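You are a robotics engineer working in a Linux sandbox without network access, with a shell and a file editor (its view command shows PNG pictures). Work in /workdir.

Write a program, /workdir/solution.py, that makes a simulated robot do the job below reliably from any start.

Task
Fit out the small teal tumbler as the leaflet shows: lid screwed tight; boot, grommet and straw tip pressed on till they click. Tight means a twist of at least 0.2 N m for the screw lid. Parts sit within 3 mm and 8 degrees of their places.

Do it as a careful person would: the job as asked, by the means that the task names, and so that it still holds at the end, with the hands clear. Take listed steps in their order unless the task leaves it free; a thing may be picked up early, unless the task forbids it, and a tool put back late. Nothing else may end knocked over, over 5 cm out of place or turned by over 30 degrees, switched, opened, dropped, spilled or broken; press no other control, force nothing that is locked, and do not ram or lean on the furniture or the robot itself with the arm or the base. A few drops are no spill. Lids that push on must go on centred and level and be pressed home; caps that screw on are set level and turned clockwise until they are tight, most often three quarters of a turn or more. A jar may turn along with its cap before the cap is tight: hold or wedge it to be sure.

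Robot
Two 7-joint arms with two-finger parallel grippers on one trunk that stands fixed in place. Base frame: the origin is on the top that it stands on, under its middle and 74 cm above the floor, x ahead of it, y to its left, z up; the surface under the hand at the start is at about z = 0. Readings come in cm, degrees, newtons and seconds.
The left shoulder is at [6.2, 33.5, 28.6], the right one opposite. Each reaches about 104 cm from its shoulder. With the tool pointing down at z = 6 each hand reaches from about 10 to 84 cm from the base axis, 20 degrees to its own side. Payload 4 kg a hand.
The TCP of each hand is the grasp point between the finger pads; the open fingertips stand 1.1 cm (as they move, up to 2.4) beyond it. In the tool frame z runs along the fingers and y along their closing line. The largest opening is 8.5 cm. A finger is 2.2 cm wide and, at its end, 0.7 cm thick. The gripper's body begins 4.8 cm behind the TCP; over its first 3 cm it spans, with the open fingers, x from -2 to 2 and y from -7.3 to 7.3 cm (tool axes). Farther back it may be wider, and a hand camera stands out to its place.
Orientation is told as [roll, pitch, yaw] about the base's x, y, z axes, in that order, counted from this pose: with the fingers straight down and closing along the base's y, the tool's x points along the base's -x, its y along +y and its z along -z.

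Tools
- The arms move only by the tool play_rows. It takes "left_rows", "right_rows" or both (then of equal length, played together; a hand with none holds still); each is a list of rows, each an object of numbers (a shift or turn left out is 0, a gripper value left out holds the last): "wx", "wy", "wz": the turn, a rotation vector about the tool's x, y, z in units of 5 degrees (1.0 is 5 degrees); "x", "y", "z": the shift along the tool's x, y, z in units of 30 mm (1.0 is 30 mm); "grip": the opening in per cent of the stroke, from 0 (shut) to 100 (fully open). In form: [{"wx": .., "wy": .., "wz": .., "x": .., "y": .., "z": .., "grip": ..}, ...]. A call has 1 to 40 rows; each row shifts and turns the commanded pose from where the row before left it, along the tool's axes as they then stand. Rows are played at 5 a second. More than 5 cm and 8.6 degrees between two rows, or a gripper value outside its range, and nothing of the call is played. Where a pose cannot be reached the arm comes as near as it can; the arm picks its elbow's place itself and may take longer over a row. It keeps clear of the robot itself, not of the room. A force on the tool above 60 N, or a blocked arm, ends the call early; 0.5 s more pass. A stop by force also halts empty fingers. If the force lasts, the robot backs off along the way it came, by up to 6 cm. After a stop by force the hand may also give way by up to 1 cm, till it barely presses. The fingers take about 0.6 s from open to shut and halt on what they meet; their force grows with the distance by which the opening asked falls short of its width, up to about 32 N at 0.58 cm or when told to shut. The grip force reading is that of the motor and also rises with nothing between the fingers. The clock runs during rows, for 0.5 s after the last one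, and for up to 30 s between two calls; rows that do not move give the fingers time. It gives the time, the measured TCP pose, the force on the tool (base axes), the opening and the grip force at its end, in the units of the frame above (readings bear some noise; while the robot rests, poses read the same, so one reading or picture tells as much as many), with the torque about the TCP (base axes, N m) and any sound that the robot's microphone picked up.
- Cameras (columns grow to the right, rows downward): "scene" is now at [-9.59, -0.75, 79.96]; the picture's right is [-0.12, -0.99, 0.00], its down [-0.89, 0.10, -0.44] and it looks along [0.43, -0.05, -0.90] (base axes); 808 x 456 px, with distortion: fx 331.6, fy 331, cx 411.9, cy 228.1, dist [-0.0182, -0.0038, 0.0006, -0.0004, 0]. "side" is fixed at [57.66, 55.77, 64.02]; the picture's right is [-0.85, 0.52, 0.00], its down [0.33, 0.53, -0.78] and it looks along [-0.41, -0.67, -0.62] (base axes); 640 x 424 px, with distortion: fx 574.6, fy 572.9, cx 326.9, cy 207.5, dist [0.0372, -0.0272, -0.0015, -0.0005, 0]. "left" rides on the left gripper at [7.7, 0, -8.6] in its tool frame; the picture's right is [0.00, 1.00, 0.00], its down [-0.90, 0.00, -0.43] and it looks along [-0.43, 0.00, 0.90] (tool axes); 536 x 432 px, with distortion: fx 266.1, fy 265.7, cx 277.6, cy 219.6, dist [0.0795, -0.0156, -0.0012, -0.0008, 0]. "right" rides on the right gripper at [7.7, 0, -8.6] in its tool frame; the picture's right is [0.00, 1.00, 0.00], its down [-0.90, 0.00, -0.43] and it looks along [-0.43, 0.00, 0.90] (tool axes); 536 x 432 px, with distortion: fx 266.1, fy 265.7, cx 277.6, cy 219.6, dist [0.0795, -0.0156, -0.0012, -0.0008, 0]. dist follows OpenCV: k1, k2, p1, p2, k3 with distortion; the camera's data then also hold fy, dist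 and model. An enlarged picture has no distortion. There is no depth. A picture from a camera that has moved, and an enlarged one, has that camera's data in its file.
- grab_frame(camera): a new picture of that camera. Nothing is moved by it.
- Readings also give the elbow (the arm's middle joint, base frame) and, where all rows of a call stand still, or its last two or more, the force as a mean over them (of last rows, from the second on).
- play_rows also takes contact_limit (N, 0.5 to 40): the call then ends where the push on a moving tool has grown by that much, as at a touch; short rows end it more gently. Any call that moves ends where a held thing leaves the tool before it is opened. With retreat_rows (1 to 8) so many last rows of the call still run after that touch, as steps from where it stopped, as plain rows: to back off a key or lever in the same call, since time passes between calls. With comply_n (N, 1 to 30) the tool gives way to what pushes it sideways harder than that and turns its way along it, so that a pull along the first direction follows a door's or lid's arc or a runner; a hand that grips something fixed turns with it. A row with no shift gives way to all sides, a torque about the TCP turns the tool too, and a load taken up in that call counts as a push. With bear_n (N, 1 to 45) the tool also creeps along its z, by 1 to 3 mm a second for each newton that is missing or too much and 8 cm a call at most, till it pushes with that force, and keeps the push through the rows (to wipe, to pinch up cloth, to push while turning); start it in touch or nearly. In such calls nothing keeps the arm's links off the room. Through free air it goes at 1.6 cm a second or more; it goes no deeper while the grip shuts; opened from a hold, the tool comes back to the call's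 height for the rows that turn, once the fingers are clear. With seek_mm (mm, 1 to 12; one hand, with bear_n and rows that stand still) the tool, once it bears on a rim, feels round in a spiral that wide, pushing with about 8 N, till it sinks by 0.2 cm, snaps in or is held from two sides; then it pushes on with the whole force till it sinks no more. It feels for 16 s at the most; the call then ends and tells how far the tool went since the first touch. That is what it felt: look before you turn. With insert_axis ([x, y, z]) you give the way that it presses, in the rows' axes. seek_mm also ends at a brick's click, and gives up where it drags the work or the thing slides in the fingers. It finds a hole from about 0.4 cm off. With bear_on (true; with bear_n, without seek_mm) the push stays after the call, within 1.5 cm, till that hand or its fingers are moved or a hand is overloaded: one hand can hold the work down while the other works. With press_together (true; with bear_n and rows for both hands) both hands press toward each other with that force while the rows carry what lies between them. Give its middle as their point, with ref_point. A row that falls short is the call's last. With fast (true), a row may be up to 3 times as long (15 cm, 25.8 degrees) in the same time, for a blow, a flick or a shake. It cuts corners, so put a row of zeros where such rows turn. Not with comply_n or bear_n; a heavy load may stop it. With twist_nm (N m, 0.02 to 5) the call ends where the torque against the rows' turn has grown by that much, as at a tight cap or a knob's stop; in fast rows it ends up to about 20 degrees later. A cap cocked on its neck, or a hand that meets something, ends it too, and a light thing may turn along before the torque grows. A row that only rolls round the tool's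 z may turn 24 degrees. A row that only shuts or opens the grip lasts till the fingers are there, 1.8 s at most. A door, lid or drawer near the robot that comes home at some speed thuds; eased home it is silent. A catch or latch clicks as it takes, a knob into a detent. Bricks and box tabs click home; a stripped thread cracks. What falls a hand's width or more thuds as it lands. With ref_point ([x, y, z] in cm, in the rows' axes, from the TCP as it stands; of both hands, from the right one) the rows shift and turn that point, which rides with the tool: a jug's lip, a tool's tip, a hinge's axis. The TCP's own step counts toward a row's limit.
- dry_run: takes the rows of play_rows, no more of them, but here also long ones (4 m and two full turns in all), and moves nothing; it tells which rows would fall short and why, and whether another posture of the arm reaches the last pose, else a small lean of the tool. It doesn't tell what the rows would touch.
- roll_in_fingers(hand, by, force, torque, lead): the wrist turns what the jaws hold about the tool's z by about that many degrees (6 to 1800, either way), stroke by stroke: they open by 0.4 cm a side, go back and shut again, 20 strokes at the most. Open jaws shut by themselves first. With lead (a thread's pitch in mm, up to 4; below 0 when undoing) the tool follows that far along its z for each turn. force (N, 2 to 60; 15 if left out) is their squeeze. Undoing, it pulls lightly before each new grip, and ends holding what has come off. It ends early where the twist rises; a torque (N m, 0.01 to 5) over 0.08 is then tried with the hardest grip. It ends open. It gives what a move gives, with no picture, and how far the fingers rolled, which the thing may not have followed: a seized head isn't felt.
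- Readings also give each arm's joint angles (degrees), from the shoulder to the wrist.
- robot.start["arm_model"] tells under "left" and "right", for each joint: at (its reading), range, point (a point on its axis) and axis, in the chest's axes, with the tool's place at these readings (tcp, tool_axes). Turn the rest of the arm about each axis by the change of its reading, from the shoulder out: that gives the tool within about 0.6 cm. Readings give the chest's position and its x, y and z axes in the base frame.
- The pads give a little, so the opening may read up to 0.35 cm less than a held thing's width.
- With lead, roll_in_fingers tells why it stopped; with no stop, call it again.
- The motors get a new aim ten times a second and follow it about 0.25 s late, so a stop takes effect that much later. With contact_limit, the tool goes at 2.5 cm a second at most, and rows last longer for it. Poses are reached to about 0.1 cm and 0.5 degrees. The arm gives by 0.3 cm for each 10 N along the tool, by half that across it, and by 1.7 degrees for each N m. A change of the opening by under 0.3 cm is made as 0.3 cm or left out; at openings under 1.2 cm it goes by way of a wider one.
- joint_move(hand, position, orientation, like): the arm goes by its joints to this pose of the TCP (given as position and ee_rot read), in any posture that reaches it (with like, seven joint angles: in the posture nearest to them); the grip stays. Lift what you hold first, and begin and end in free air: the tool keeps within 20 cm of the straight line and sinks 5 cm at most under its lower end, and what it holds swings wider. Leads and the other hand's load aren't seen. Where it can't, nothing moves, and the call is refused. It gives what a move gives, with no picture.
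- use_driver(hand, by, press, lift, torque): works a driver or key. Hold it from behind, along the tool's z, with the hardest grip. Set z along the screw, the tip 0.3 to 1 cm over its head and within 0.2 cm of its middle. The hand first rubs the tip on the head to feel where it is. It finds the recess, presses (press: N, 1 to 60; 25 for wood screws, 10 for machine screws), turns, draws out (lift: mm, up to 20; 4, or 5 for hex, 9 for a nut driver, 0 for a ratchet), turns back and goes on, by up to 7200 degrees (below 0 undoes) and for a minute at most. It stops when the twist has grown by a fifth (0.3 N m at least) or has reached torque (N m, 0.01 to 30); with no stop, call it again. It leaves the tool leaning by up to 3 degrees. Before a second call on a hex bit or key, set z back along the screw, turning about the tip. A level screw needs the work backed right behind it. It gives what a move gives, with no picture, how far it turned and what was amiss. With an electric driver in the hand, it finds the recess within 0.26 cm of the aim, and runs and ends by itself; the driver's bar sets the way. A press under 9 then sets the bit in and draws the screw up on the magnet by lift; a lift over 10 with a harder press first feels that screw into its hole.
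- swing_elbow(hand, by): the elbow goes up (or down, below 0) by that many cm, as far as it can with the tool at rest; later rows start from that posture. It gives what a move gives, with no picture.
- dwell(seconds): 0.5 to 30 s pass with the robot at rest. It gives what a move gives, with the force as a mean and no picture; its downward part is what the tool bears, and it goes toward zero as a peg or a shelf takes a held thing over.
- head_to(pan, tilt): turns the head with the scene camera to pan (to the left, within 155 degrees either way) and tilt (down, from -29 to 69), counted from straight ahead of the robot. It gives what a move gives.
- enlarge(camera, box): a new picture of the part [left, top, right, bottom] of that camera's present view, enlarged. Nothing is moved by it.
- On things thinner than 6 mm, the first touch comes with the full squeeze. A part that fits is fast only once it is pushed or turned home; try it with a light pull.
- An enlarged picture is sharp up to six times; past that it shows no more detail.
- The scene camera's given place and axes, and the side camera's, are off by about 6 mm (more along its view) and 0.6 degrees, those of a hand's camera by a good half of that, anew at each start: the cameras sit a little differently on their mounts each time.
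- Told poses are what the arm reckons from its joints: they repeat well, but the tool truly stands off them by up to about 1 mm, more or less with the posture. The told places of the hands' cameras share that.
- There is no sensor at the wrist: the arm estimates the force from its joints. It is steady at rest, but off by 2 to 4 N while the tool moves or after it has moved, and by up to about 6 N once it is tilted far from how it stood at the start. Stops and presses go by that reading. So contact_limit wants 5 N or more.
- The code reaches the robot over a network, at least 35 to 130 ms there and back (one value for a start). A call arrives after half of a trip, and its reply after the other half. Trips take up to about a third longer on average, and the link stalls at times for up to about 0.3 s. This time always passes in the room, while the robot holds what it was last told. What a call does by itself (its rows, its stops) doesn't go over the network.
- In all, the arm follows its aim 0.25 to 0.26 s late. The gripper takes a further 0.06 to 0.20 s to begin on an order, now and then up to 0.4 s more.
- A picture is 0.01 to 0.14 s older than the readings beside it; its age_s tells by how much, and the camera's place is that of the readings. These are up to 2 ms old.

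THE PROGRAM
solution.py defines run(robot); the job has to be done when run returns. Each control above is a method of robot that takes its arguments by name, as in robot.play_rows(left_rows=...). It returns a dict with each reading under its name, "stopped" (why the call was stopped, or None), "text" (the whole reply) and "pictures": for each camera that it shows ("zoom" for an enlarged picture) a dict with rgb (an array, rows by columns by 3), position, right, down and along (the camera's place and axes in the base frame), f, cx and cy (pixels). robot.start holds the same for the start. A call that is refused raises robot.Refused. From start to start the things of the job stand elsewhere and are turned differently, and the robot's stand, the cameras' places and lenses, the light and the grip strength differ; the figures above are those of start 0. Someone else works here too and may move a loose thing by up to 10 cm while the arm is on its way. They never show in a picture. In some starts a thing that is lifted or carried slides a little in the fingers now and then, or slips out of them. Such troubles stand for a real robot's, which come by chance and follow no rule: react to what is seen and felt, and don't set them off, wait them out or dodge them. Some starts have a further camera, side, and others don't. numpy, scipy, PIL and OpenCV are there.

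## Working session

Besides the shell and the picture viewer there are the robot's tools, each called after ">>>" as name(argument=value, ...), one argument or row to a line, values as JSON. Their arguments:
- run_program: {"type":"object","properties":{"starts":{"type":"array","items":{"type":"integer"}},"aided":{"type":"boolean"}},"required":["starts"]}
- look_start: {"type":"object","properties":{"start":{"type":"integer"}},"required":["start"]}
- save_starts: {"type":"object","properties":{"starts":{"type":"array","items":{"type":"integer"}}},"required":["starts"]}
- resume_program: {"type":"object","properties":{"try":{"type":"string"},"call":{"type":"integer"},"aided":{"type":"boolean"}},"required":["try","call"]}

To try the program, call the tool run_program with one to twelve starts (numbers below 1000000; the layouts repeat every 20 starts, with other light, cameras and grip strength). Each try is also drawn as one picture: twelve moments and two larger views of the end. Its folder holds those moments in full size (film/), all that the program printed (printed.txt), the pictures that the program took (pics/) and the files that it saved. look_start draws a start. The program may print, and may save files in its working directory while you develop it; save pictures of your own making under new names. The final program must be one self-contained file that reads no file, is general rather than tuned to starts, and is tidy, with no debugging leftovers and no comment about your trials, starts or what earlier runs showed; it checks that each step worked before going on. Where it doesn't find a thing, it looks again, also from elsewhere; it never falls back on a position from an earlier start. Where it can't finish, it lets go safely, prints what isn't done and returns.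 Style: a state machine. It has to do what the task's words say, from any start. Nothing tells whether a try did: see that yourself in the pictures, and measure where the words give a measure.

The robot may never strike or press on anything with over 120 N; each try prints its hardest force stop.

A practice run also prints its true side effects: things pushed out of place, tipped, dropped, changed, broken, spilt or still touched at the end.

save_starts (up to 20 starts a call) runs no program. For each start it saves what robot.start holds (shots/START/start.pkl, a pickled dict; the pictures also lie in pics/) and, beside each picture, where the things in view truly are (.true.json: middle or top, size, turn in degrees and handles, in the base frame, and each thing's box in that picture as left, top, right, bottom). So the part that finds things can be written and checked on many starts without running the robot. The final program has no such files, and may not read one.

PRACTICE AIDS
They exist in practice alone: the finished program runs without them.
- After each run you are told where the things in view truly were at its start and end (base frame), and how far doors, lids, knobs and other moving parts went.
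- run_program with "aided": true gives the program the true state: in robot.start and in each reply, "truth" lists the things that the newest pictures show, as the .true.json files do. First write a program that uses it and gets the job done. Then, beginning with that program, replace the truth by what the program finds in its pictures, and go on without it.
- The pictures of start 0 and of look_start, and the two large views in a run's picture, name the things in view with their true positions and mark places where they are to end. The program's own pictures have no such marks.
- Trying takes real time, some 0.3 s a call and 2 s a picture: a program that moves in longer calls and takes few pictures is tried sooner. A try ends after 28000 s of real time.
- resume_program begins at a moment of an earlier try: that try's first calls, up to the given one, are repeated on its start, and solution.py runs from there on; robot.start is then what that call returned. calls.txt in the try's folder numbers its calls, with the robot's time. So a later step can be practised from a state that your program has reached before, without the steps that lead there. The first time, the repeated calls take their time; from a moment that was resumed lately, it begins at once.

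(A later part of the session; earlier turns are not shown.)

```bash
cd /workdir; cat src/00_head.py src/10_geometry.py src/20_kinematics.py src/30_shapes.py
```

```text
"""Fits out the teal tumbler as its leaflet shows."""
import warnings

import cv2
import numpy as np
from numpy.linalg import inv
from scipy.spatial import cKDTree
from scipy.spatial.transform import Rotation

# --------------------------------------------------------------------------- geometry
# A pose is a 4 x 4 matrix, or a stack of them. Lengths are in cm, angles in degrees.

UP = np.array([0., 0., 1.])
HANG = np.diag([-1., 1., -1., 1.])      # the tool, fingers down, at roll = pitch = yaw = 0


def unit(v):
    v = np.asarray(v, float)
    return v / np.maximum(np.linalg.norm(v, axis=-1, keepdims=True), 1e-9)


def shift(x=0., y=0., z=0.):
    x, y, z = np.broadcast_arrays(x, y, z)
    pose = np.tile(np.eye(4), x.shape + (1, 1))
    pose[..., :3, 3] = np.stack([x, y, z], -1)
    return pose


def turn(axis, angle):
    """A turn about 'x', 'y' or 'z'."""
    angle = np.radians(angle)
    i, j = {'x': (1, 2), 'y': (2, 0), 'z': (0, 1)}[axis]
    pose = np.tile(np.eye(4), np.shape(angle) + (1, 1))
    pose[..., i, i] = pose[..., j, j] = np.cos(angle)
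    pose[..., j, i] = np.sin(angle)
    pose[..., i, j] = -np.sin(angle)
    return pose


def nudge(step):
    """The pose made of a shift (step[:3]) and a rotation vector in radians (step[3:])."""
    pose = shift(*step[:3])
    pose[:3, :3] = Rotation.from_rotvec(step[3:]).as_matrix()
    return pose


def frame(origin, z, x=(1., 0.01, 0.02)):
    """The pose at origin with this z axis, and its x axis as near to x as can be."""
    z = unit(z)
    y = unit(np.cross(z, x))
    pose = shift(*origin)
    pose[:3, :3] = np.column_stack([np.cross(y, z), y, z])
    return pose


def carry(pose, points):
    """Points (n x 3) given in the frame of each pose, in the outer frame."""
    return points @ np.swapaxes(pose[..., :3, :3], -1, -2) + pose[..., None, :3, 3]


def pairs(a, b):
    """Every product of a pose of the stack a with a pose of the stack b."""
    return (np.reshape(a, (-1, 1, 4, 4)) @ np.reshape(b, (1, -1, 4, 4))).reshape(-1, 4, 4)


def between(a, b):
    """The angle between two directions."""
    return np.degrees(np.arccos(np.clip(np.sum(unit(a) * unit(b), -1), -1, 1)))


def azimuth(v):
    return np.degrees(np.arctan2(v[..., 1], v[..., 0]))


def wrap(angle, period=360.):
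    return (angle + period / 2) % period - period / 2


class Solid:
    """A box, or a cylinder about z, that the arms keep clear of."""

    def __init__(self, pose, half_size, cylinder=False):
        self.pose, self.half, self.cylinder = pose, np.array(half_size, float), cylinder

    def distance(self, points):
        local = np.abs((points - self.pose[:3, 3]) @ self.pose[:3, :3])
        if self.cylinder:
            local = np.stack([np.hypot(local[..., 0], local[..., 1]), local[..., 2]], -1)
        over = local - self.half
        return np.linalg.norm(np.maximum(over, 0), axis=-1) + np.minimum(over.max(-1), 0)

    def moved(self, pose):
        return Solid(pose @ self.pose, self.half, self.cylinder)

    def hides(self, points, eye):
        """Which points this box hides from the eye."""
        start = (points - self.pose[:3, 3]) @ self.pose[:3, :3]
        way = (eye - points) @ self.pose[:3, :3] + 1e-9
        near, far = np.sort([(-self.half - start) / way, (self.half - start) / way], 0)
        return np.maximum(near.max(-1), 0) < np.minimum(far.min(-1), 1)


def rod(radius, bottom, top, x=0., y=0.):
    return Solid(shift(x, y, (bottom + top) / 2), (radius, (top - bottom) / 2), cylinder=True)


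# --------------------------------------------------------------------------- the arms' build

SIDES = {'left': 1., 'right': -1.}
UPPER_ARM, FOREARM, HAND = 42.08, 31.45, 30.95
JOINT_RANGE = np.array([175., 126., 175., 145., 175., 117., 175.])
JOINT_RESERVE = np.array([25., 15., 25., 8., 25., 12., 25.])
SWINGS = np.arange(-45., 76., 15.)      # of the elbow, outward about the shoulder-wrist line
STROKE = 8.5
PAD_WIDTH, PAD_LENGTH, PAD_THICKNESS = 2.2, 3.75, 0.7


def shoulder(side):
    return np.array([6., 33. * SIDES[side], 28.58])


def forward(side, joints):
    """Elbow, wrist and tool pose for joint angles."""
    s, q = SIDES[side], np.moveaxis(joints, -1, 0)
    upper = shift(*shoulder(side)) @ turn('z', -s * q[0]) @ turn('y', q[1])
    upper = upper @ shift(0, 1.18 * s, UPPER_ARM)
    fore = upper @ turn('z', s * q[2]) @ turn('y', q[3]) @ shift(0, -1.28 * s, FOREARM)
    tool = fore @ turn('z', s * q[4]) @ turn('y', q[5]) @ turn('z', s * q[6] + 180)
    return upper[..., :3, 3], fore[..., :3, 3], tool @ shift(z=HAND)


def inverse(side, tool, swing):
    """Joint angles, elbow up, for tool poses and swings of the elbow."""
    s, swing = SIDES[side], np.radians(swing)[..., None]
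    wrist = tool[..., :3, 3] - HAND * tool[..., :3, 2] - shoulder(side) + 0 * swing
    reach = wrist
    for _ in range(3):
        along = unit(reach)
        length = np.clip(np.linalg.norm(reach, axis=-1, keepdims=True),
                         15., UPPER_ARM + FOREARM - 0.01)
        lift = np.arccos((UPPER_ARM ** 2 + length ** 2 - FOREARM ** 2) / (2 * UPPER_ARM * length))
        up = unit(UP - along * along[..., 2:])
        across = np.cos(swing) * up + np.sin(swing) * s * np.cross(up, along)
        upper = np.cos(lift) * along + np.sin(lift) * across
        q1, q2 = azimuth(upper), between(upper, UP)
        first = turn('z', q1) @ turn('y', q2)
        fore = np.einsum('...ji,...j->...i', first[..., :3, :3], along * length - UPPER_ARM * upper)
        q3, q4 = azimuth(fore), between(fore, UP)
        second = first @ turn('z', q3) @ turn('y', q4)
        reach = wrist - 1.18 * s * first[..., :3, 1] + 1.28 * s * second[..., :3, 1]
    rest = np.swapaxes(second[..., :3, :3], -1, -2) @ tool[..., :3, :3]
    q5, q6 = azimuth(rest[..., 2]), between(rest[..., 2], UP)
    q7 = np.degrees(np.arctan2(-rest[..., 2, 1], rest[..., 2, 0]))
    return np.stack([-s * q1, q2, s * q3, q4, s * q5, q6, s * q7], -1)


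def strain(joints):
    """A cost that grows toward the joints' stops and the singular postures."""
    room = JOINT_RANGE - np.abs(joints)
    cost = np.sum(np.maximum(0, 1 - room / JOINT_RESERVE) ** 2, -1)
    for joint, least in ((1, 25.), (3, 45.), (5, 20.)):
        cost = cost + 2 * np.maximum(0, 1 - joints[..., joint] / least) ** 2
    return np.where((room.min(-1) < 2) | (joints[..., 3] < 15), np.inf, cost)


def fingertip(opening):
    """How far the fingertips stand beyond the TCP."""
    return 1.1 + 5.715 * (np.sqrt(1 - (opening / 11.43 - 0.1) ** 2) - 0.766)


def hand_balls(opening):
    """Balls (x, y, z, radius in the tool frame) that cover the gripper and the wrist."""
    h, e = opening / 2, fingertip(opening)
    finger = [(x, h + 0.35, e - 0.35, 0.36) for x in (-0.75, 0., 0.75)]
    finger += [(x, h + 0.7, e - back, 0.7) for x in (-0.45, 0.45) for back in (1.2, 2.2, 3.2)]
    for x in (-0.7, 0.7):
        finger += [(x, h + 0.6, e - 5., 1.2), (x, h + 2., e - 4.9, 1.2), (x, 5.9, -7.6, 1.3),
                   (x, h / 2 + 3.9, e / 2 - 6.2, 1.2), (x, 2.3, -7.5, 2.2)]
    body = [(0, 0, -11.5, 4.), (0, 0, -15.5, 4.2), (0, 0, -20, 4.3), (0, 0, -25.5, 4.7),
            (0, 0, -HAND, 5.), (8.3, 0, -11.2, 2.2), (5.3, 0, -13, 1.2), (-4.4, 0, -11.4, 2.4)]
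    body += [(6.6, y, -17, 2.3) for y in (-3, 0, 3)]
    return np.array(finger + [(x, -y, z, r) for x, y, z, r in finger] + body)


def link_balls(side, joints):
    """Balls (base frame) that cover the upper arm and the forearm."""
    elbow, wrist, _ = forward(side, joints)
    centres = [shoulder(side) + (elbow - shoulder(side)) * t for t in (0.2, 0.4, 0.6, 0.8, 1.)]
    centres += [elbow + (wrist - elbow) * t for t in (0.2, 0.4, 0.6, 0.8)]
    centres = np.stack(centres, -2)
    return np.concatenate([centres, np.full(centres.shape[:-1] + (1,), 5.3)], -1)


def place_balls(pose, balls):
    centres = carry(pose, balls[:, :3])
    return np.concatenate([centres, np.broadcast_to(balls[:, 3:], centres.shape[:-1] + (1,))], -1)


def gap_to_solids(balls, solids):
    gap = balls[..., 2]
    for solid in solids:
        gap = np.minimum(gap, solid.distance(balls[..., :3]))
    return np.min(gap - balls[..., 3], -1)


def gap_to_balls(balls, others):
    a, b = balls[..., :3], others[..., :3]
    square = (np.sum(a * a, -1)[..., :, None] + np.sum(b * b, -1)[..., None, :]
              - 2 * a @ np.swapaxes(b, -1, -2))
    gap = np.sqrt(np.maximum(square, 0)) - balls[..., :, None, 3] - others[..., None, :, 3]
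    return gap.min((-1, -2))


# --------------------------------------------------------------------------- shapes as a camera sees them
# A body gives its outline from an eye as rows of: point (3), tangent (3), outward normal (3),
# weight. It also tells which points it hides from that eye.

class Lathe:
    """A body of revolution about z, from the corners (r, z) of its section, anticlockwise."""

    def __init__(self, corners, colour=None, pose=np.eye(4)):
        self.corners, self.colour, self.pose = np.array(corners, float), colour, pose
        self.sides = np.roll(self.corners, -1, 0) - self.corners
        self.normals = unit(self.sides[:, ::-1] * [1, -1])

    def moved(self, pose):
        return Lathe(self.corners, self.colour, pose @ self.pose)

    def _ring(self, r, z, normal, angles, tangent=None):
        c, s = np.cos(angles), np.sin(angles)
        points = np.stack([r * c, r * s, z + 0 * c], -1)
        normals = np.stack([normal[0] * c, normal[0] * s, normal[1] + 0 * c], -1)
        tangents = np.stack([-s, c, 0 * c], -1) if tangent is None else np.stack(
            [tangent[0] * c, tangent[0] * s, tangent[1] + 0 * c], -1)
        turned = self.pose[:3, :3].T
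        return carry(self.pose, points), tangents @ turned, normals @ turned

    def outline(self, eye, spacing):
        local = (eye - self.pose[:3, 3]) @ self.pose[:3, :3]
        rows = [np.zeros((0, 10))]
        for k, (r, z) in enumerate(self.corners):
            before, after = self.normals[k - 1], self.normals[k]
            bend = between(before, after)
            if r > 0 and bend > 25:
                count = int(np.clip(2 * np.pi * r / spacing, 12, 90))
                angles = (np.arange(count) + 0.37 * k) * 2 * np.pi / count
                facing = [np.sum((eye - p) * n, -1) > 0
                          for p, _, n in (self._ring(r, z, side, angles) for side in (before, after))]
                weight = np.where(facing[0] != facing[1], 1., min(0.6, bend / 130))
                ring = np.column_stack([*self._ring(r, z, unit(before + after), angles), weight])
                rows.append(ring[facing[0] | facing[1]])
            if after[0] > 0.3:
                cosine = (r - after[1] / after[0] * (local[2] - z)) / max(np.hypot(*local[:2]), 1e-6)
                count = int(np.linalg.norm(self.sides[k]) / spacing + 0.5)
                if abs(cosine) < 1 and count:
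                    along = self.corners[k] + np.outer((np.arange(count) + 0.5) / count, self.sides[k])
                    for sign in (-1, 1):
                        angles = np.full(count, np.arctan2(local[1], local[0]) + sign * np.arccos(cosine))
                        rows.append(np.column_stack([*self._ring(*along.T, after, angles, unit(self.sides[k])),
                                                     np.ones(count)]))
        return np.concatenate(rows)

    def skin(self, spacing):
        """Points spread evenly over the surface, a hair above it."""
        points = [np.zeros((0, 3))]
        for corner, side, normal in zip(self.corners, self.sides, self.normals):
            count = int(np.linalg.norm(side) / spacing + 0.8)
            for r, z in corner + np.outer((np.arange(count) + 0.5) / max(count, 1), side):
                angles = np.linspace(0, 2 * np.pi, int(2 * np.pi * r / spacing), endpoint=False)
                on, _, out = self._ring(r, z, normal, angles)
                points.append(on + 0.02 * out)
        return np.concatenate(points)

    def hides(self, points, eye):
        start = ((points - self.pose[:3, 3]) @ self.pose[:3, :3])[:, None]
        way = ((eye - points) @ self.pose[:3, :3])[:, None]
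        rise = np.where(np.abs(self.sides[:, 1]) < 1e-3, 1e-3, self.sides[:, 1])
        height = (start[..., 2] - self.corners[:, 1]) / rise
        climb = way[..., 2] / rise
        radius, growth = self.corners[:, 0] + height * self.sides[:, 0], climb * self.sides[:, 0]
        a = np.sum(way[..., :2] ** 2, -1) - growth ** 2
        b = np.sum(way[..., :2] * start[..., :2], -1) - radius * growth
        square = b * b - a * (np.sum(start[..., :2] ** 2, -1) - radius ** 2)
        hidden = np.zeros(len(points), bool)
        for sign in (-1, 1):
            t = (sign * np.sqrt(np.abs(square)) - b) / np.where(a == 0, 1e-9, a)
            share = height + t * climb
            hidden |= np.any((square > 0) & (t > 0) & (t < 1) & (share >= 0) & (share <= 1), 1)
        return hidden


class Wires:
    """Lines on a body that hides nothing; each is a list of corners."""

    def __init__(self, lines, pose=np.eye(4)):
        self.lines, self.pose, self.colour = lines, pose, None

    def moved(self, pose):
        return Wires(self.lines, pose @ self.pose)

    def outline(self, eye, spacing):
        rows = []
        for line in self.lines:
            corners = carry(self.pose, np.array(line, float))
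            for a, b in zip(corners, corners[1:]):
                count = int(np.linalg.norm(b - a) / spacing) + 1
                rows += [np.r_[a + (b - a) * (k + 0.5) / count, unit(b - a), 0, 0, 0, 1] for k in range(count)]
        return np.array(rows)

    def hides(self, points, eye):
        return np.zeros(len(points), bool)


def in_sight(points, eye, bodies):
    seen = np.ones(len(points), bool)
    for body in bodies:
        seen[seen] = ~body.hides(points[seen], eye)
    return seen
```

```bash
cd /workdir; cat src/40_vision.py src/50_arm.py
```

```text
# --------------------------------------------------------------------------- seeing

BINS = 12       # of the edges' directions


class View:
    """An enlarged picture with its camera's pose, its edges and its colours."""

    def __init__(self, picture, camera=None, screens=()):
        self.rgb = np.asarray(picture['rgb'], np.float32)
        self.camera = told_camera(picture) if camera is None else camera
        self.eye = self.camera[:3, 3]
        self.focal, self.middle = picture['f'], np.array([picture['cx'], picture['cy']])
        self.size = np.array(self.rgb.shape[1::-1])
        self.screens = list(screens)        # bodies that may stand in the way
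        self._find_edges()

    def _find_edges(self):
        smooth = cv2.GaussianBlur(np.log(self.rgb + 40), (0, 0), 1.2)
        gx, gy = (cv2.Sobel(smooth, -1, dx, 1 - dx) / 8 for dx in (1, 0))
        xx, yy, xy = (cv2.GaussianBlur((a * b).mean(2), (0, 0), 0.7)
                      for a, b in ((gx, gx), (gy, gy), (gx, gy)))
        strength = np.sqrt((xx + yy + np.hypot(xx - yy, 2 * xy)) / 2)
        angle = np.arctan2(2 * xy, xx - yy) / 2
        v, u = np.indices(angle.shape, np.float32)
        before, after = (cv2.remap(strength, u + k * np.cos(angle), v + k * np.sin(angle),
                                   cv2.INTER_LINEAR, borderMode=cv2.BORDER_REPLICATE) for k in (-1, 1))
        crest = (strength >= before) & (strength > after)
        crest &= strength > max(3.2 * np.median(strength), 0.005)
        _, label, stats, _ = cv2.connectedComponentsWithStats(crest.astype(np.uint8))
        crest &= stats[label, cv2.CC_STAT_AREA] >= 10
        crest[:2, :2] = True
        offset = ((before - after) / np.minimum(before - 2 * strength + after, -1e-9) / 2)[crest].clip(-1, 1)
        across = np.column_stack([np.cos(angle[crest]), np.sin(angle[crest])])
        self.edge_pixels = np.column_stack([u[crest], v[crest]]) + offset[:, None] * across
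        self.edge_tree = cKDTree(self._keys(self.edge_pixels, across))
        sector = angle / np.pi * BINS
        self.edge_distance = np.stack([
            cv2.distanceTransform((~crest | (np.abs(wrap(sector - k, BINS)) > 1.1)).astype(np.uint8), cv2.DIST_L2, 3)
            for k in range(BINS)])

    @staticmethod
    def _keys(pixels, across):
        double = 2 * np.arctan2(across[:, 1], across[:, 0])
        return np.column_stack([pixels, 4 * np.cos(double), 4 * np.sin(double)])

    def project(self, points):
        local = (points - self.eye) @ self.camera[:3, :3]
        return self.middle + self.focal * local[..., :2] / np.maximum(local[..., 2:], 1e-3)

    def rays(self, pixels):
        slopes = (np.asarray(pixels, float) - self.middle) / self.focal
        return np.concatenate([slopes, np.ones_like(slopes[..., :1])], -1) @ self.camera[:3, :3].T

    def at_height(self, pixels, z):
        rays = self.rays(pixels)
        return self.eye + rays * (z - self.eye[2]) / rays[..., 2:]

    def scale(self, point):
        """Pixels for each cm at that point."""
        return self.focal / max((point - self.eye) @ self.camera[:3, 2], 1.)

    def inside(self, pixels):
        return np.all((pixels > 3) & (pixels < self.size - 4), -1)

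    def outline(self, bodies, centre, spacing=7.):
        """The bodies' visible edges: points, pixels, the pixels' normals, and weights."""
        rows = np.concatenate([b.outline(self.eye, spacing / self.scale(centre)) for b in bodies])
        rows = rows[self.inside(self.project(rows[:, :3]))]
        rows = rows[in_sight(rows[:, :3] + 0.02 * rows[:, 6:9], self.eye, bodies + self.screens)]
        pixels = self.project(rows[:, :3])
        along = unit(self.project(rows[:, :3] + 0.01 * rows[:, 3:6]) - pixels)
        return rows[:, :3], pixels, along[:, ::-1] * [1, -1], rows[:, 9]

    def flow(self, points, axes):
        """How the points' pixels move with a small shift and turn about the given axes."""
        lever = points - axes[:3, 3]
        moves = [np.broadcast_to(a, points.shape) for a in axes[:3, :3].T]
        moves += [np.cross(a, lever) for a in axes[:3, :3].T]
        here = self.project(points)
        return np.stack([(self.project(points + 1e-3 * m) - here) / 1e-3 for m in moves], -1)

    def lookup(self, image, pixels, *layer):
        u, v = np.moveaxis(np.clip(pixels + 0.5, 0, self.size - 1).astype(int), -1, 0)
        return image[(*layer, v, u)]


def told_camera(picture):
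    camera = shift(*picture['position'])
    camera[:3, :3] = np.column_stack([picture[axis] for axis in ('right', 'down', 'along')])
    return camera


class Fit:
    """Fits the pose of bodies to the edges in some views.

    The pose may leave its first guess by shifts along, and turns about, the given axes;
    slack holds the likely size of each (three in cm, three in degrees)."""

    def __init__(self, bodies, guess, views, axes, slack):
        self.bodies, self.guess, self.views, self.axes = bodies, guess, views, axes
        self.slack = np.maximum(np.r_[slack[:3], np.radians(slack[3:])], 1e-5)
        self.step = np.zeros(6)
        self.score = 0.

    @property
    def pose(self):
        return self.axes @ nudge(self.step) @ inv(self.axes) @ self.guess

    def _outlines(self, spacing):
        pose, axes = self.pose, self.axes @ shift(*self.step[:3])
        bodies = [body.moved(pose) for body in self.bodies]
        for view in self.views:
            points, pixels, across, weight = view.outline(bodies, axes[:3, 3], spacing)
            if len(points):
                yield view, pixels, across, weight, view.flow(points, axes)

    def search(self, tries=3000):
        """Looks for the best pose anywhere within the slack, from coarse to fine."""
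        chance = np.random.default_rng(0)
        outlines = list(self._outlines(7.))
        if not outlines:
            return self
        reach = np.sqrt(np.mean(np.concatenate([np.sum(o[4] ** 2, 1) for o in outlines]), 0))
        blur = np.clip(np.max(reach * self.slack) / 9, 2.5, 9.)
        steps = chance.uniform(-2, 2, (tries, 6)) * self.slack - self.step
        steps[0] = 0
        while True:
            score = 0
            for view, pixels, across, weight, flow in outlines:
                some = chance.permutation(len(pixels))[:160]
                sector = np.round(azimuth(across[some]) / 180 * BINS).astype(int) % BINS
                moved = pixels[some] + np.einsum('nij,mj->mni', flow[some], steps)
                distance = view.lookup(view.edge_distance, moved, sector)
                score = score + np.average(np.exp(-0.5 * (distance / blur) ** 2), 1, weight[some]) / len(outlines)
            score -= 0.004 * np.sum(((self.step + steps) / self.slack) ** 2, 1)
            best = steps[np.argsort(-score)[:40]]
            if blur < 1.3:
                self.step = self.step + best[0]
                return self
            spread = np.minimum(blur / np.maximum(reach, 1e-6), self.slack / 2)
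            steps = np.concatenate([best, (best[:, None] + chance.normal(size=(40, 20, 6)) * spread).reshape(-1, 6)])
            blur *= 0.7

    def polish(self):
        """Draws the outline onto the nearest edges, and scores how much of it lies on one."""
        for tolerance in (3., 2., 1.2):
            outlines = list(self._outlines(5.))
            if not outlines:
                return self
            change = np.zeros(6)
            for _ in range(4):
                normal, pull = np.diag(self.slack ** -2), -(self.step + change) / self.slack ** 2
                found = total = 0.
                for view, pixels, across, weight, flow in outlines:
                    here = pixels + flow @ change
                    distance, index = view.edge_tree.query(view._keys(here, across))
                    miss = np.sum((view.edge_pixels[index] - here) * across, 1)
                    trust = weight * np.exp(-0.5 * (distance / (1.5 * tolerance)) ** 2 - 0.5 * (miss / tolerance) ** 2)
                    slope = np.einsum('ni,nij->nj', across, flow)
                    normal += slope.T @ (slope * trust[:, None]) / 4
                    pull += slope.T @ (miss * trust) / 4
                    found += np.sum(weight * ((distance < 3) & (np.abs(miss) < 1.8)))
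                    total += np.sum(weight)
                change += np.linalg.solve(normal, pull)
            self.step = self.step + change
        self.score = found / (total + 5)
        return self


# --------------------------------------------------------------------------- moving

class Trouble(Exception):
    """A step went wrong and has to be begun anew."""


class Link:
    """The robot, with its newest readings."""

    def __init__(self, robot):
        self.robot = robot
        self.readings = dict(robot.start)

    def call(self, control, **arguments):
        try:
            reply = getattr(self.robot, control)(**arguments)
        except self.robot.Refused as refusal:
            raise Trouble(f'{control} was refused: {refusal}') from None
        self.readings.update(reply)
        return reply


class Arm:
    """One arm: its readings, what it carries, and the moves it can make."""

    def __init__(self, link, side, room):
        self.link, self.side, self.room = link, side, room
        self.other = None
        self.aim = self.pose            # the commanded pose
        self.part = None                # what the fingers hold ...
        self.hold = None                # ... and its pose in the tool frame

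    def reading(self, name):
        return np.array(self.link.readings[f'{self.side}_{name}'])

    @property
    def pose(self):
        pose = shift(*self.reading('position'))
        pose[:3, :3] = Rotation.from_euler('xyz', self.reading('ee_rot'), degrees=True).as_matrix()
        return pose @ HANG

    @property
    def joints(self):
        return wrap(self.reading('joint angles'))

    @property
    def opening(self):
        return float(self.reading('opening'))

    # ---- planning

    def tool_balls(self, opening=None):
        """The hand with its load, or the empty hand at the given opening."""
        if opening is not None:
            return hand_balls(opening)
        balls = hand_balls(self.opening)
        if self.part:
            balls = np.concatenate([balls, place_balls(self.hold, self.part.balls)])
        return balls

    def body_balls(self):
        return np.concatenate([place_balls(self.pose, self.tool_balls()),
                               link_balls(self.side, self.joints)])

    def link_gap(self, joints, solids):
        return gap_to_solids(link_balls(self.side, joints), solids + self.room.trunk(self.side))

    def postures(self, poses, solids):
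        """For each run of tool poses (n x m x 4 x 4): the best joints at its first pose, and
        the cost of going through it with that swing of the elbow."""
        joints = inverse(self.side, poses[:, :, None], SWINGS)
        cost = strain(joints).max(1) + ((SWINGS - 20) / 60) ** 2
        cost[np.abs(np.diff(joints, axis=1)).max((1, 3), initial=0) > 100] = np.inf
        cost += np.maximum(0, 4 - self.link_gap(joints, solids).min(1)) ** 4 / 16
        best = np.argmin(cost, 1)
        rows = np.arange(len(poses))
        return joints[rows, 0, best], cost[rows, best]

    def gaps(self, joints, solids):
        """How far the arm and its load keep from everything, in each posture."""
        tool = place_balls(forward(self.side, joints)[2], self.tool_balls())
        whole = np.concatenate([tool, link_balls(self.side, joints)], -2)
        return np.min([gap_to_solids(tool, solids + self.room.trunk()),
                       self.link_gap(joints, solids),
                       gap_to_balls(whole, self.other.body_balls()) - 1.], 0)

    def route(self, goal):
        """Postures that lead to the goal with room to spare."""
        solids, start = self.room.solids(), self.joints
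        ends = self.gaps(np.array([start, goal]), solids)

        def clear(stops):
            way = np.concatenate([np.linspace(a, b, int(np.abs(b - a).max() / 3) + 2)
                                  for a, b in zip(stops, stops[1:])])
            tips = forward(self.side, way)[2][:, :3, 3]
            from_ends = np.linalg.norm(tips[:, None] - tips[[0, -1]], axis=-1)
            wanted = np.minimum(3., np.min(ends - 0.3 + 0.15 * from_ends, 1))
            return np.all(self.gaps(way, solids) >= wanted)

        def raised(joints, by):
            tool = shift(z=by) @ forward(self.side, joints)[2]
            choice = inverse(self.side, tool, SWINGS)
            return choice[np.argmin(np.abs(choice - joints).sum(1) + strain(choice))]

        detours = [[]]
        for by in (6, 14, 24):
            a, b = raised(start, by), raised(goal, by)
            detours += [[a], [b], [a, b]]
        detours += [[a, self.rest_joints(), b], [self.rest_joints()]]
        chance = np.random.default_rng(1)
        detours += [[(start + goal) / 2 + chance.normal(0, 25, 7)] for _ in range(150)]
        for detour in detours:
            if all(np.isfinite(strain(q)) for q in detour) and clear([start] + detour + [goal]):
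                return detour + [goal]
        raise Trouble(f'the {self.side} arm finds no free way')

    def rest_joints(self):
        tool = shift(36, 43 * SIDES[self.side], 38) @ turn('z', 180) @ HANG
        return inverse(self.side, tool, np.array(10.))

    # ---- acting

    def travel(self, joints, pose=None):
        """Goes by the joints to a posture in free air; pose is the tool's exact pose there."""
        stops = [self.joints] + self.route(joints)
        way = [a + (b - a) * t for a, b in zip(stops, stops[1:])
               for t in np.linspace(0, 1, int(np.abs(b - a).max() / 45) + 2)[1:]]
        for index, posture in enumerate(way):
            last = index == len(way) - 1 and pose is not None
            self.aim = pose if last else forward(self.side, posture)[2]
            with warnings.catch_warnings():
                warnings.simplefilter('ignore')
                angles = Rotation.from_matrix((self.aim @ HANG)[:3, :3]).as_euler('xyz', degrees=True)
            reply = self.link.call('joint_move', hand=self.side, position=self.aim[:3, 3].tolist(),
                                   orientation=angles.tolist(), like=posture.tolist())
            if reply['stopped']:
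                self.aim = self.pose
                raise Trouble(f'the {self.side} arm was stopped: {reply["stopped"]}')

    def rest(self):
        if np.abs(self.joints - self.rest_joints()).max() > 15:
            self.travel(self.rest_joints())

    def play(self, rows, **options):
        return self.link.call('play_rows', **{f'{self.side}_rows': rows}, **options)

    def glide(self, goal, step=2.5, angle=7., **options):
        """Moves the tool in a straight line. Returns the last reply."""
        change = inv(self.aim) @ goal
        twist = Rotation.from_matrix(change[:3, :3]).as_rotvec()
        count = int(max(np.linalg.norm(change[:3, 3]) / step,
                        np.degrees(np.linalg.norm(twist)) / angle)) + 1
        rows = []
        for k in range(count):
            along = Rotation.from_rotvec(-twist * k / count).apply(change[:3, 3]) / count / 3
            values = np.concatenate([along, np.degrees(twist) / count / 5])
            rows.append(dict(zip(('x', 'y', 'z', 'wx', 'wy', 'wz'), values.tolist())))
        rows.append({'x': 0.})
        for first in range(0, len(rows), 40):
            reply = self.play(rows[first:first + 40], **options)
            if reply['stopped'] or 'out of reach' in reply['text']:
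                self.aim = self.pose
                return reply
        self.aim = goal
        return reply

    def grip(self, opening):
        """Opens or shuts the fingers. Returns the opening that they come to."""
        self.play([{'grip': float(np.clip(opening / STROKE * 100, 0, 100))}])
        return self.opening
```

```bash
cd /workdir; cat w/vt.py w/t2.py w/cal.py w/t3.py; cat dev/xroom.py dev/collect.py
```

```text
import sys,glob,pickle,json,time,re
sys.path.insert(0,'/workdir/w')
from dm import montage
for f in sorted(glob.glob('/workdir/src/[0-4]*.py')): exec(open(f).read())
np.set_printoptions(precision=3,suppress=True,linewidth=200)
def load(pat):
    out=[]
    for f in sorted(glob.glob('/workdir/runs/'+pat+'/data.pkl')):
        for d in pickle.load(open(f,'rb')): d['run']=f.split('/')[-2]; out.append(d)
    return out
def loadpic(path):
    j=json.load(open(path+'.json')); j['rgb']=cv2.imread(path+'.png')[...,::-1].copy(); return j
def draw(view,bodies,centre,edges=False,up=1,gain=1):
    im=np.clip(view.rgb*gain,0,255).astype(np.uint8); im=cv2.resize(im,None,fx=up,fy=up,interpolation=cv2.INTER_CUBIC)
    px=lambda p: np.clip(np.round((p+.5)*up-.5).astype(int),0,np.array(im.shape[1::-1])-1)
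    if edges:
        e=px(view.edge_pixels); im[e[:,1],e[:,0]]=(0,255,255)
    if bodies:
        _,p,_,w=view.outline(bodies,centre,5)
        for q,ww in zip(px(p),w): cv2.circle(im,tuple(int(x) for x in q),1,(255,0,0) if ww>.9 else (255,160,0),-1)
    return im
def bundle(make,theta,tslack,fits,rounds=(4,3,2,1.5,1.2,1.2,1,1),show=True):
    """make(theta,fit,view)->bodies ; fits: list of Fit"""
    theta=np.array(theta,float); t0=theta.copy(); n=len(theta); tslack=np.array(tslack,float)+1e-6
    for tol in rounds:
        N=n+6*len(fits); H=np.zeros((N,N)); g=np.zeros(N); H[range(n),range(n)]=tslack**-2; g[:n]=-(theta-t0)/tslack**2; res=[]
        for i,f in enumerate(fits):
            ix=n+6*i+np.arange(6); H[ix,ix]+=f.slack**-2; g[ix]-=f.step/f.slack**2; axes=f.axes@shift(*f.step[:3]); pose=f.pose; fo=to=0
            for v in f.views:
                out=lambda th: v.outline([b.moved(pose) for b in make(th,f,v)],axes[:3,3],5)
                P,px,ac,w=out(theta)
                if not len(P): continue
                J=np.zeros((len(P),n+6)); J[:,n:]=np.einsum('ni,nij->nj',ac,v.flow(P,axes))
                for j in range(n):
                    if tslack[j]<1e-5: continue
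                    for e in (1e-5,-1e-5,1e-7):
                        th=theta.copy(); th[j]+=e; p2=out(th)[1]
                        if len(p2)==len(px): J[:,j]=np.sum((p2-px)*ac,1)/e; break
                J[np.abs(J[:,:n]).max(1)>2e3]=0
                dist,k=v.edge_tree.query(v._keys(px,ac)); miss=np.sum((v.edge_pixels[k]-px)*ac,1)
                tr=w*np.exp(-.5*(dist/(1.5*tol))**2-.5*(miss/tol)**2); ii=np.r_[np.arange(n),ix]
                H[np.ix_(ii,ii)]+=J.T@(J*tr[:,None])/4; g[ii]+=J.T@(miss*tr)/4
                ok=(dist<3)&(np.abs(miss)<1.8); res+=list(miss[ok]); fo+=np.sum(w*ok); to+=w.sum()
            f.score=fo/max(to,1)
        d=np.linalg.solve(H,g); theta+=d[:n]
        for i,f in enumerate(fits): f.step=f.step+d[n+6*i:n+6*i+6]
    if show: print('theta',theta,'\n   sd',np.sqrt(np.diag(np.linalg.inv(H))[:n]),'rms',np.std(res).round(2),'scores',np.array([f.score for f in fits]).round(2))
    return theta
from vt import *
def pads(th,w):
    a,rub,thick,ln,rc,dh,e5,e1=th; h=w/2+dh; e=fingertip(w)+(e5 if 4<w<6 else e1 if w<2 else 0); L=[]
    arc=np.radians([0,25,50,70,90]); front=[(a-rc+rc*np.cos(t),e-rc+rc*np.sin(t)) for t in arc]
    for s in (-1,1):
        inner=[(a,e-ln)]+front+[(-x,z) for x,z in front[::-1]]+[(-a,e-ln)]
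        L.append([(x,s*h,z) for x,z in inner])
        L+= [[(a,s*(h+y),e-ln),(a,s*(h+y),e-rc)] for y in (rub,thick)]
        L.append([(a,s*(h+rub),e-ln),(a,s*(h+thick),e-ln)])
        t=np.arctan2(7.7-a+rc,8.6+e-rc)
        L.append([(a-rc+rc*np.cos(t),s*(h+y),e-rc+rc*np.sin(t)) for y in (0,thick)])
        L.append([(-a,s*(h+y),e-ln) for y in (0,rub)])
    return [Wires(L)]
class F2(Fit):
    def _outlines(self,spacing):
        pose,axes=self.pose,self.axes@shift(*self.step[:3])
        for v in self.views:
            P,px,ac,w=v.outline([b.moved(pose) for b in pads(TH,v.w)],axes[:3,3],spacing); yield v,px,ac,w,v.flow(P,axes)
TH=[1.1,.15,.72,3.75,.4,0,0,0]
if __name__=='__main__':
    D=[d for d in load('016*') if d['tag']=='fingers']; fits=[]
    for i in range(0,len(D),3):
        vs=[]
        for d in D[i:i+3]:
            v=View(d['pic'],inv(d['tool'])@told_camera(d['pic'])); v.w=d['opening']; vs.append(v)
        f=F2(None,np.eye(4),vs,shift(7.7,0,-8.6),[.25,.25,.25,.4,.4,.4]); t=time.time(); f.search().polish(); fits.append(f); print(round(time.time()-t,2),round(f.score,2),f.step[:3],np.degrees(f.step[3:]))
    for k in range(2): TH=bundle(lambda th,f,v:pads(th,v.w),TH,[.1,.1,.1,.1,.2,.1,.1,.1],fits)
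    for f in fits: print(f.step[:3],np.degrees(f.step[3:]),(inv(f.pose)@f.views[0].camera)[:3,3])
    montage([draw(v,[b.moved(f.pose) for b in pads(TH,v.w)],np.zeros(3),up=2,gain=1.6) for f in (fits[1],fits[4]) for v in f.views],3,536)
from vt import *
import t2,os
t2.TH=[1.091,.158,.662,3.75,.474,.011,.011,.007]
CAL={}
if os.path.exists('cal.pkl'): CAL=pickle.load(open('cal.pkl','rb'))
else:
    D=[d for d in load('016*') if d['tag']=='fingers']
    for i in range(0,len(D),3):
        vs=[]
        for d in D[i:i+3]:
            v=View(d['pic'],inv(d['tool'])@told_camera(d['pic'])); v.w=d['opening']; vs.append(v)
        f=t2.F2(None,np.eye(4),vs,shift(7.7,0,-8.6),[.3,.3,.3,.5,.5,.5]); f.search().polish().polish()
        c=vs[0].camera; CAL[d['run'].split('start')[1],d['side']]=inv(c)@inv(f.pose)@c
    pickle.dump(CAL,open('cal.pkl','wb'))
def pad_boxes(tool,w):
    h,e=w/2,fingertip(w)
    return [Solid(tool@shift(0,s*(h+y),e-z),half) for s in(-1,1) for y,z,half in((.33,1.875,(1.1,.33,1.875)),(.95,2.8,(.8,.35,2.2)),(1.6,6.5,(1.9,1.5,2.7)))]
def dview(d):
    return View(d['pic'],told_camera(d['pic'])@CAL[d['run'].split('start')[1],d['side']],pad_boxes(d['tool'],d['opening']))
def oview(path,side,screens=()):
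    p=loadpic('/workdir/runs/'+path+'_zoom'); return View(p,told_camera(p)@CAL['0',side],screens)
def tube(points,r,colour):
    P=np.array(points,float); return [Lathe([(0,0),(r,0),(r,np.linalg.norm(b-a)),(0,np.linalg.norm(b-a))],colour,frame(a,b-a)) for a,b in zip(P,P[1:])]
M={}
M['boot']=(lambda R,H,c,ri,ci,fl:[Lathe([(0,0),(R,0),(R,H-c),(R-c,H),(ri+ci,H),(ri,H-ci),(ri,fl),(0,fl)])],[3.2,2.6,.06,2.87,.1,.4])
M['tumbler']=(lambda R,S,c,c2,rn,H,ri,ci:[Lathe([(0,0),(R-c,0),(R,c),(R,S-c2),(R-c2,S),(0,S)]),Lathe([(ri,S),(rn,S),(rn,H),(ri+ci,H),(ri,H-ci)])],[2.85,10.7,.15,.1,2.48,12.7,2.2,.1])
M['handle']=(lambda R,ri,H,ci,x,rt,z1,z2,x3,z3:[Lathe([(ri+ci,0),(R,0),(R,H),(ri,H),(ri,ci)])]+tube([(R,0,H/2),(x-.7,0,H/2),(x,0,z1),(x,0,z2),(x3,0,z3)],1*rt,None),[3.1,2.6,.6,.1,5.6,.4,-.7,-4.2,4.6,-5.8])
M['seal']=(lambda R,ri,H,t,rs,c:[Lathe([(ri,0),(rs-c,0),(rs,c),(rs,H-t),(R,H-t),(R,H),(ri,H)])],[2.55,1.75,.8,.25,2.15,.15])
M['lid']=(lambda R,H,c,rh,ch,t,ri:[Lathe([(ri,0),(R,0),(R,H-c),(R-c,H),(rh+ch,H),(rh,H-ch),(rh,H-t),(ri,H-t)])],[2.9,1.9,.1,.65,.1,.4,2.6])
M['grommet']=(lambda R,H,c,rs,S,cs,rh,ch:[Lathe([(rh,0),(rs-cs,0),(rs,cs),(rs,S),(R,S),(R,H-c),(R-c,H),(rh+ch,H),(rh,H-ch)])],[1.05,1.55,.1,.63,.6,.08,.43,.2])
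M['straw']=(lambda R,ri,c,H:[Lathe([(ri,0),(R-c,0),(R,c),(R,H-c),(R-c,H),(ri,H)])],[.4,.3,.05,17.8])
M['daisy']=(lambda Rh,H,rh,ch,c,d,rp,hp,cp:[Lathe([(rh+ch,0),(Rh-c,0),(Rh,c),(Rh,H-c),(Rh-c,H),(rh+ch,H),(rh,H-ch),(rh,ch)])]+[Lathe([(0,H/2-hp),(rp-cp,H/2-hp),(rp,H/2-hp+cp),(rp,H/2+hp-cp),(rp-cp,H/2+hp),(0,H/2+hp)],None,turn('z',60*k)@shift(d)) for k in range(6)],[.9,1.1,.45,.18,.1,1.35,.57,.47,.12])
M['tip']=(lambda R,S,Rt,H,rh,rb:[Lathe([(rb,0),(R,0),(R,S),(Rt,H),(rh,H),(rh,1),(rb,1)])],[.65,.9,.48,2.6,.25,.42])
NAME=dict(boot='silicone boot',tumbler='small teal tumbler',handle='ring handle',seal='seal ring',lid='screw lid',grommet='straw grommet',straw='drinking straw',daisy='daisy topper',tip='straw tip')
HGT=dict(boot=2.6,tumbler=12.7,handle=.6,seal=.8,lid=1.9,grommet=1.5,straw=17.8,daisy=1.1,tip=2.6)
def truepose(n,t):
    c=np.array(t['centre']); T=shift(*c)@turn('z',t['yaw'])
    if n=='handle': return T@shift(-1.45,0,2.7)
    if n=='tumbler': return T@turn('x',t['tilt'])@shift(z=-6.35)
    return T@shift(z=-HGT[n]/2)
from cal import *
D=load('016*'); ims=[]
def side(n,run,ids,c,yaw,P,dz):
    out=[]
        T=shift(*c)@turn('z',yaw)@shift(z=-HGT[n]/2)
        if k==2: T=shift(*P)@turn('x',40)@shift(*-np.array(P))@T
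        out.append((oview(f'{run}_start0/pics/{i}','left'),T,[.25,.25,.25,2,2,3]))
    return out
EX=dict(grommet=lambda:side('grommet','013',(283,285,287),(36,-6,31.7),-65,(36,-6,32),0),daisy=lambda:side('daisy','015',(367,369,371),(36,-6,32.1),-60,(36,-6,32),0))
for n in sys.argv[1:]:
    make,th=M[n]; fits=[]; tr=[]
    for d in D:
        if d['tag']==NAME[n]+' close' and d['truth'][NAME[n]]['tilt'] in (0,90):
            T=truepose(n,d['truth'][NAME[n]]); c=(T@[0,0,HGT[n]/2 if n!='straw' else 17.5,1])[:3]; v=dview(d)
            if n=='grommet': v.screens.append(Solid(shift(*c[:2],c[2]-5.2),(9,9,5)))
            fits.append(Fit(make(*th),T,[v],shift(*c),[.15,.15,.06,.3,.3,3])); tr.append(T)
    if n in EX:
        for v,T,sl in EX[n](): fits.append(Fit(make(*th),T,[v],shift(*T[:3,3]),sl))
    for f in fits: f.search().polish()
    th2=bundle(lambda t,f,v:make(*t),th,[.08 if not(n=='handle' and i>3) else .3 for i in range(len(th))],fits,rounds=(6,5,4,3,3,2,1.5,1.2,1.2,1))
    print(n,np.array([f.step[:3] for f in fits]).round(2).tolist())
    for f in fits[:2]+fits[len(tr):][1:]+([fits[2],fits[-1]] if n not in EX else []): ims.append(draw(f.views[0],[b.moved(f.pose) for b in make(*th2)],f.axes[:3,3],True,gain=1.1))
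montage(ims,4,400)
import json
class XRoom:
    def __init__(s,link):
        s.link=link; s.T={}; s.extra=[]; s.upd(link.readings)
    def upd(s,r):
        for t in r.get('truth') or []: s.T[t['name']]=t
    def trunk(s,side=None):
        return [Solid(shift(-1,0,6),(9,3,6)),rod(5,0,6),Solid(shift(0,0,11)@turn('y',-11)@shift(z=36),(2.5,36),True)]+[rod(6,0,35,6,33*v) for k,v in SIDES.items() if k!=side]
    def solids(s):
        cb=shift(27.6,21.1,0)@turn('z',-69); lb=shift(29.5,-18.6,0)@turn('z',-108)
        return [Solid(cb@shift(z=.9),(9.5,11,.9)),Solid(lb@shift(z=.9),(9,11,.9)),rod(2.9,0,9.1,2.25,-6).moved(cb),
          Solid(shift(44.3,0,0)@turn('y',32)@shift(5,0,16),(5,22,16)),Solid(shift(0,72,50),(100,10,50)),Solid(shift(72,0,50),(10,100,50))]+s.extra
def setup(robot):
    link=Link(robot); room=XRoom(link); L,R=Arm(link,'left',room),Arm(link,'right',room); L.other,R.other=R,L
    orig=link.call
    def call(control,**kw):
        r=orig(control,**kw); room.upd(r)
        h=kw.get('hand') or ('left' if 'left_rows' in kw else 'right' if 'right_rows' in kw else None)
        if h and (control!='joint_move' or r['stopped']):
            t=r; o={k:v for k,v in kw.items() if 'rows' not in k and k!='hand'}
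            print(f"{control[:4]} {h[0]} t={t['time']} p={t[h+'_position']} r={t[h+'_ee_rot']} F={t[h+'_force']} M={t[h+'_moment']} w={t[h+'_opening']} g={t[h+'_grasp_force']} {o or ''} {t['stopped'] or ''}")
            ex=[l for l in t['text'].split('\n') if l and not l.startswith(('time','left_','right_','chest','head pan','left joints','right joints','stopped'))]
            if ex: print('    >>',ex)
        return r
    link.call=call
    return link,room,L,R
def goto(arm,*poses):
    q,c=arm.postures(np.array([poses]),arm.room.solids()); print('goto',arm.side,q[0].round(),c.round(2)); arm.travel(q[0],poses[0])
def tr(room,*names):
    for n,t in room.T.items():
        if any(k in n for k in names): print('    truth',n,t['centre'],'yaw',t['yaw'],'tilt',t['tilt'],t['foot_top_z'])
def zoom(arm,P,size):
    al=unit([-.429,0,.903]); dn=np.array([-al[2],0,al[0]]); d=(inv(arm.pose)@np.r_[P,1])[:3]-[7.7,0,-8.6]; z=d@al
    u=277.6+266*d[1]/z; v=219.6+266*(d@dn)/z; hw=266*size/2/z
    return arm.link.call('enlarge',camera=arm.side,box=[int(max(0,u-hw*1.24)),int(max(0,v-hw)),int(min(535,u+hw*1.24)),int(min(431,v+hw))])
SIDE=frame([0,0,0],[0,-1,0],[0,0,1])
def views(L,R,dz,size,tag):
    P=np.array([36,-6,32.]); H=shift(*P)@shift(z=dz)@turn('z',-60)@HANG
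    goto(R,H); zoom(R,P,size)
    S=shift(36,5,32-7.7+4)@SIDE
    goto(L,S); zoom(L,P,size); tr(R.room,tag)
    L.glide(shift(z=-4)@S); zoom(L,P,size)
    R.glide(shift(*P)@turn('x',40)@shift(z=dz)@turn('z',-60)@HANG); zoom(L,P,size); R.glide(H)
    L.glide(shift(y=8)@S); L.rest()
def pushdown(arm,n,step=.1,Fmax=30):
    for i in range(n):
        r=arm.glide(shift(z=-step)@arm.aim)
        if 'heard' in r['text'] or arm.reading('force')[2]>Fmax: break
import pickle
def run(robot):
    link,room,L,R=setup(robot); Tr=room.T; data=[]
    P=lambda n: shift(*Tr[n]['centre'][:2],0)@turn('z',Tr[n]['yaw'])
    cb=P('cup parts board'); lb=P('lid parts board')
    x0=max(carry(b,np.array([[i*9.5,j*11,0] for i in(-1,1) for j in(-1,1)]))[:,0].max() for b in(cb,lb))+2
    sol=[Solid(cb@shift(z=.9),(9.5,11,.9)),Solid(lb@shift(z=.9),(9,11,.9)),rod(3.1,0,9.2,2.25,-6).moved(cb),rod(.4,0,18,4.5,5).moved(lb),
         Solid(P('small teal tumbler')@shift(z=4.6),(2.9,6.4,2.9)),Solid(shift(x0,0,0)@turn('y',32)@shift(5,0,16),(5,36,16)),Solid(shift(0,72,50),(100,10,50)),Solid(shift(72,0,50),(10,100,50))]
    room.solids=lambda: sol
    def keep(tag,r,arm=None,cam='zoom'):
        d=dict(tag=tag,pic=r['pictures'][cam],truth=dict(Tr))
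        if arm: d.update(side=arm.side,tool=arm.pose,opening=arm.opening)
        data.append(d)
    for a in (L,R): a.rest()
    for a in (L,R):
        for w,box in ((8.5,[110,190,445,431]),(5,[160,200,395,390]),(1.5,[190,220,365,361])):
            a.grip(w); keep('fingers',link.call('enlarge',camera=a.side,box=box),a)
    link.call('head_to',pan=0,tilt=64)
    r=link.call('grab_frame',camera='scene'); keep('scene',r,cam='scene'); c=r['pictures']['scene']
    for y in (19,-17):
        d=np.array([29,y,2])-c['position']; z=d@c['along']; u=c['cx']+c['f']*(d@c['right'])/z; v=c['cy']+c['f']*(d@c['down'])/z; hw=c['f']*31/z
        keep('tile',link.call('enlarge',camera='scene',box=[int(u-hw),int(v-hw*.564),int(u+hw),int(v+hw*.564)]))
    for n,size,top in (('silicone boot',6.4,2.6),('small teal tumbler',13,7.5),('ring handle',9,9.2),('seal ring',5.1,3.4),('screw lid',5.8,3.7),('straw grommet',2.1,2.7),('drinking straw',1,18),('daisy topper',3.8,3.7),('straw tip',2,5.2)):
        c=np.array(Tr[n]['centre']); p=np.r_[c[:2],Tr[n]['foot_top_z'][1]]
        H=shift(*p)@shift(z=7.5)@turn('z',np.arange(0,360,30.))@HANG
        best=[]
        for a in (L,R):
            q,cost=a.postures(H[:,None],sol); cost+=np.maximum(0,3-gap_to_solids(place_balls(H,hand_balls(8.5)),sol+room.trunk()))*2+np.abs(q-a.joints).max(1)/400
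            i=np.argmin(cost); best.append((cost[i],a.side,a,q[i],H[i]))
        cost,_,a,q,h=min(best,key=lambda b:b[0])
        try:
            if np.linalg.norm(a.other.pose[:2,3]-p[:2])<35: a.other.rest()
            a.grip(min(8.5,size+2)); a.travel(q,h)
        except Trouble as e: print('TROUBLE',n,e); continue
        keep(n+' wide',zoom(a,p-[0,0,1],size+8),a); keep(n+' close',zoom(a,p-[0,0,.7],size*1.15+1.8),a)
    pickle.dump(data,open('data.pkl','wb'))
```

```bash
cd /workdir/w; sed -i 's/for f in fits\[:2\]+fits\[len(tr):\]\[1:\]+(\[fits\[2\],fits\[-1\]\] if n not in EX else \[\])/for f in (fits[:2]+fits[-2:])/' t3.py; time python3 t3.py grommet straw daisy tip
```

```text
theta [1.1   1.526 0.102 0.636 0.613 0.096 0.431 0.202] 
   sd [0.002 0.01  0.003 0.006 0.007 0.009 0.002 0.003] rms 0.47 scores [0.9  0.91 0.77 0.88 0.22 0.45 0.25]
grommet [[-0.01, 0.16, -0.02], [0.04, -0.07, 0.0], [-0.13, -0.14, -0.04], [-0.19, 0.19, -0.01], [-0.01, -0.1, -0.07], [0.4, 0.27, 0.04], [-0.02, 0.2, 0.08]]
theta [ 0.403  0.294  0.072 17.791] 
   sd [0.002 0.002 0.002 0.072] rms 0.38 scores [0.97 0.89 0.96 0.98]
straw [[0.11, 0.01, 0.07], [0.05, -0.05, 0.03], [-0.11, 0.05, -0.15], [-0.04, 0.03, 0.05]]
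theta [0.9   1.107 0.452 0.122 0.065 1.318 0.623 0.457 0.152] 
   sd [0.003 0.005 0.003 0.004 0.003 0.003 0.001 0.002 0.002] rms 0.35 scores [0.85 0.83 0.81 0.84 0.66 0.69 0.75]
daisy [[0.05, 0.06, 0.0], [0.09, 0.04, -0.06], [-0.12, -0.13, -0.03], [-0.26, 0.05, -0.0], [0.21, 0.25, 0.11], [0.21, 0.3, 0.1], [0.16, 0.26, 0.09]]
theta [0.651 1.016 0.523 2.626 0.272 0.42 ] 
   sd [0.002 0.035 0.002 0.015 0.002 0.08 ] rms 0.23 scores [1.   0.98 0.99 1.  ]
tip [[-0.06, 0.2, -0.02], [0.18, -0.05, -0.03], [-0.08, -0.12, 0.0], [-0.17, -0.07, 0.02]]
real	0m12.384s
user	0m12.295s
sys	0m0.259s
```

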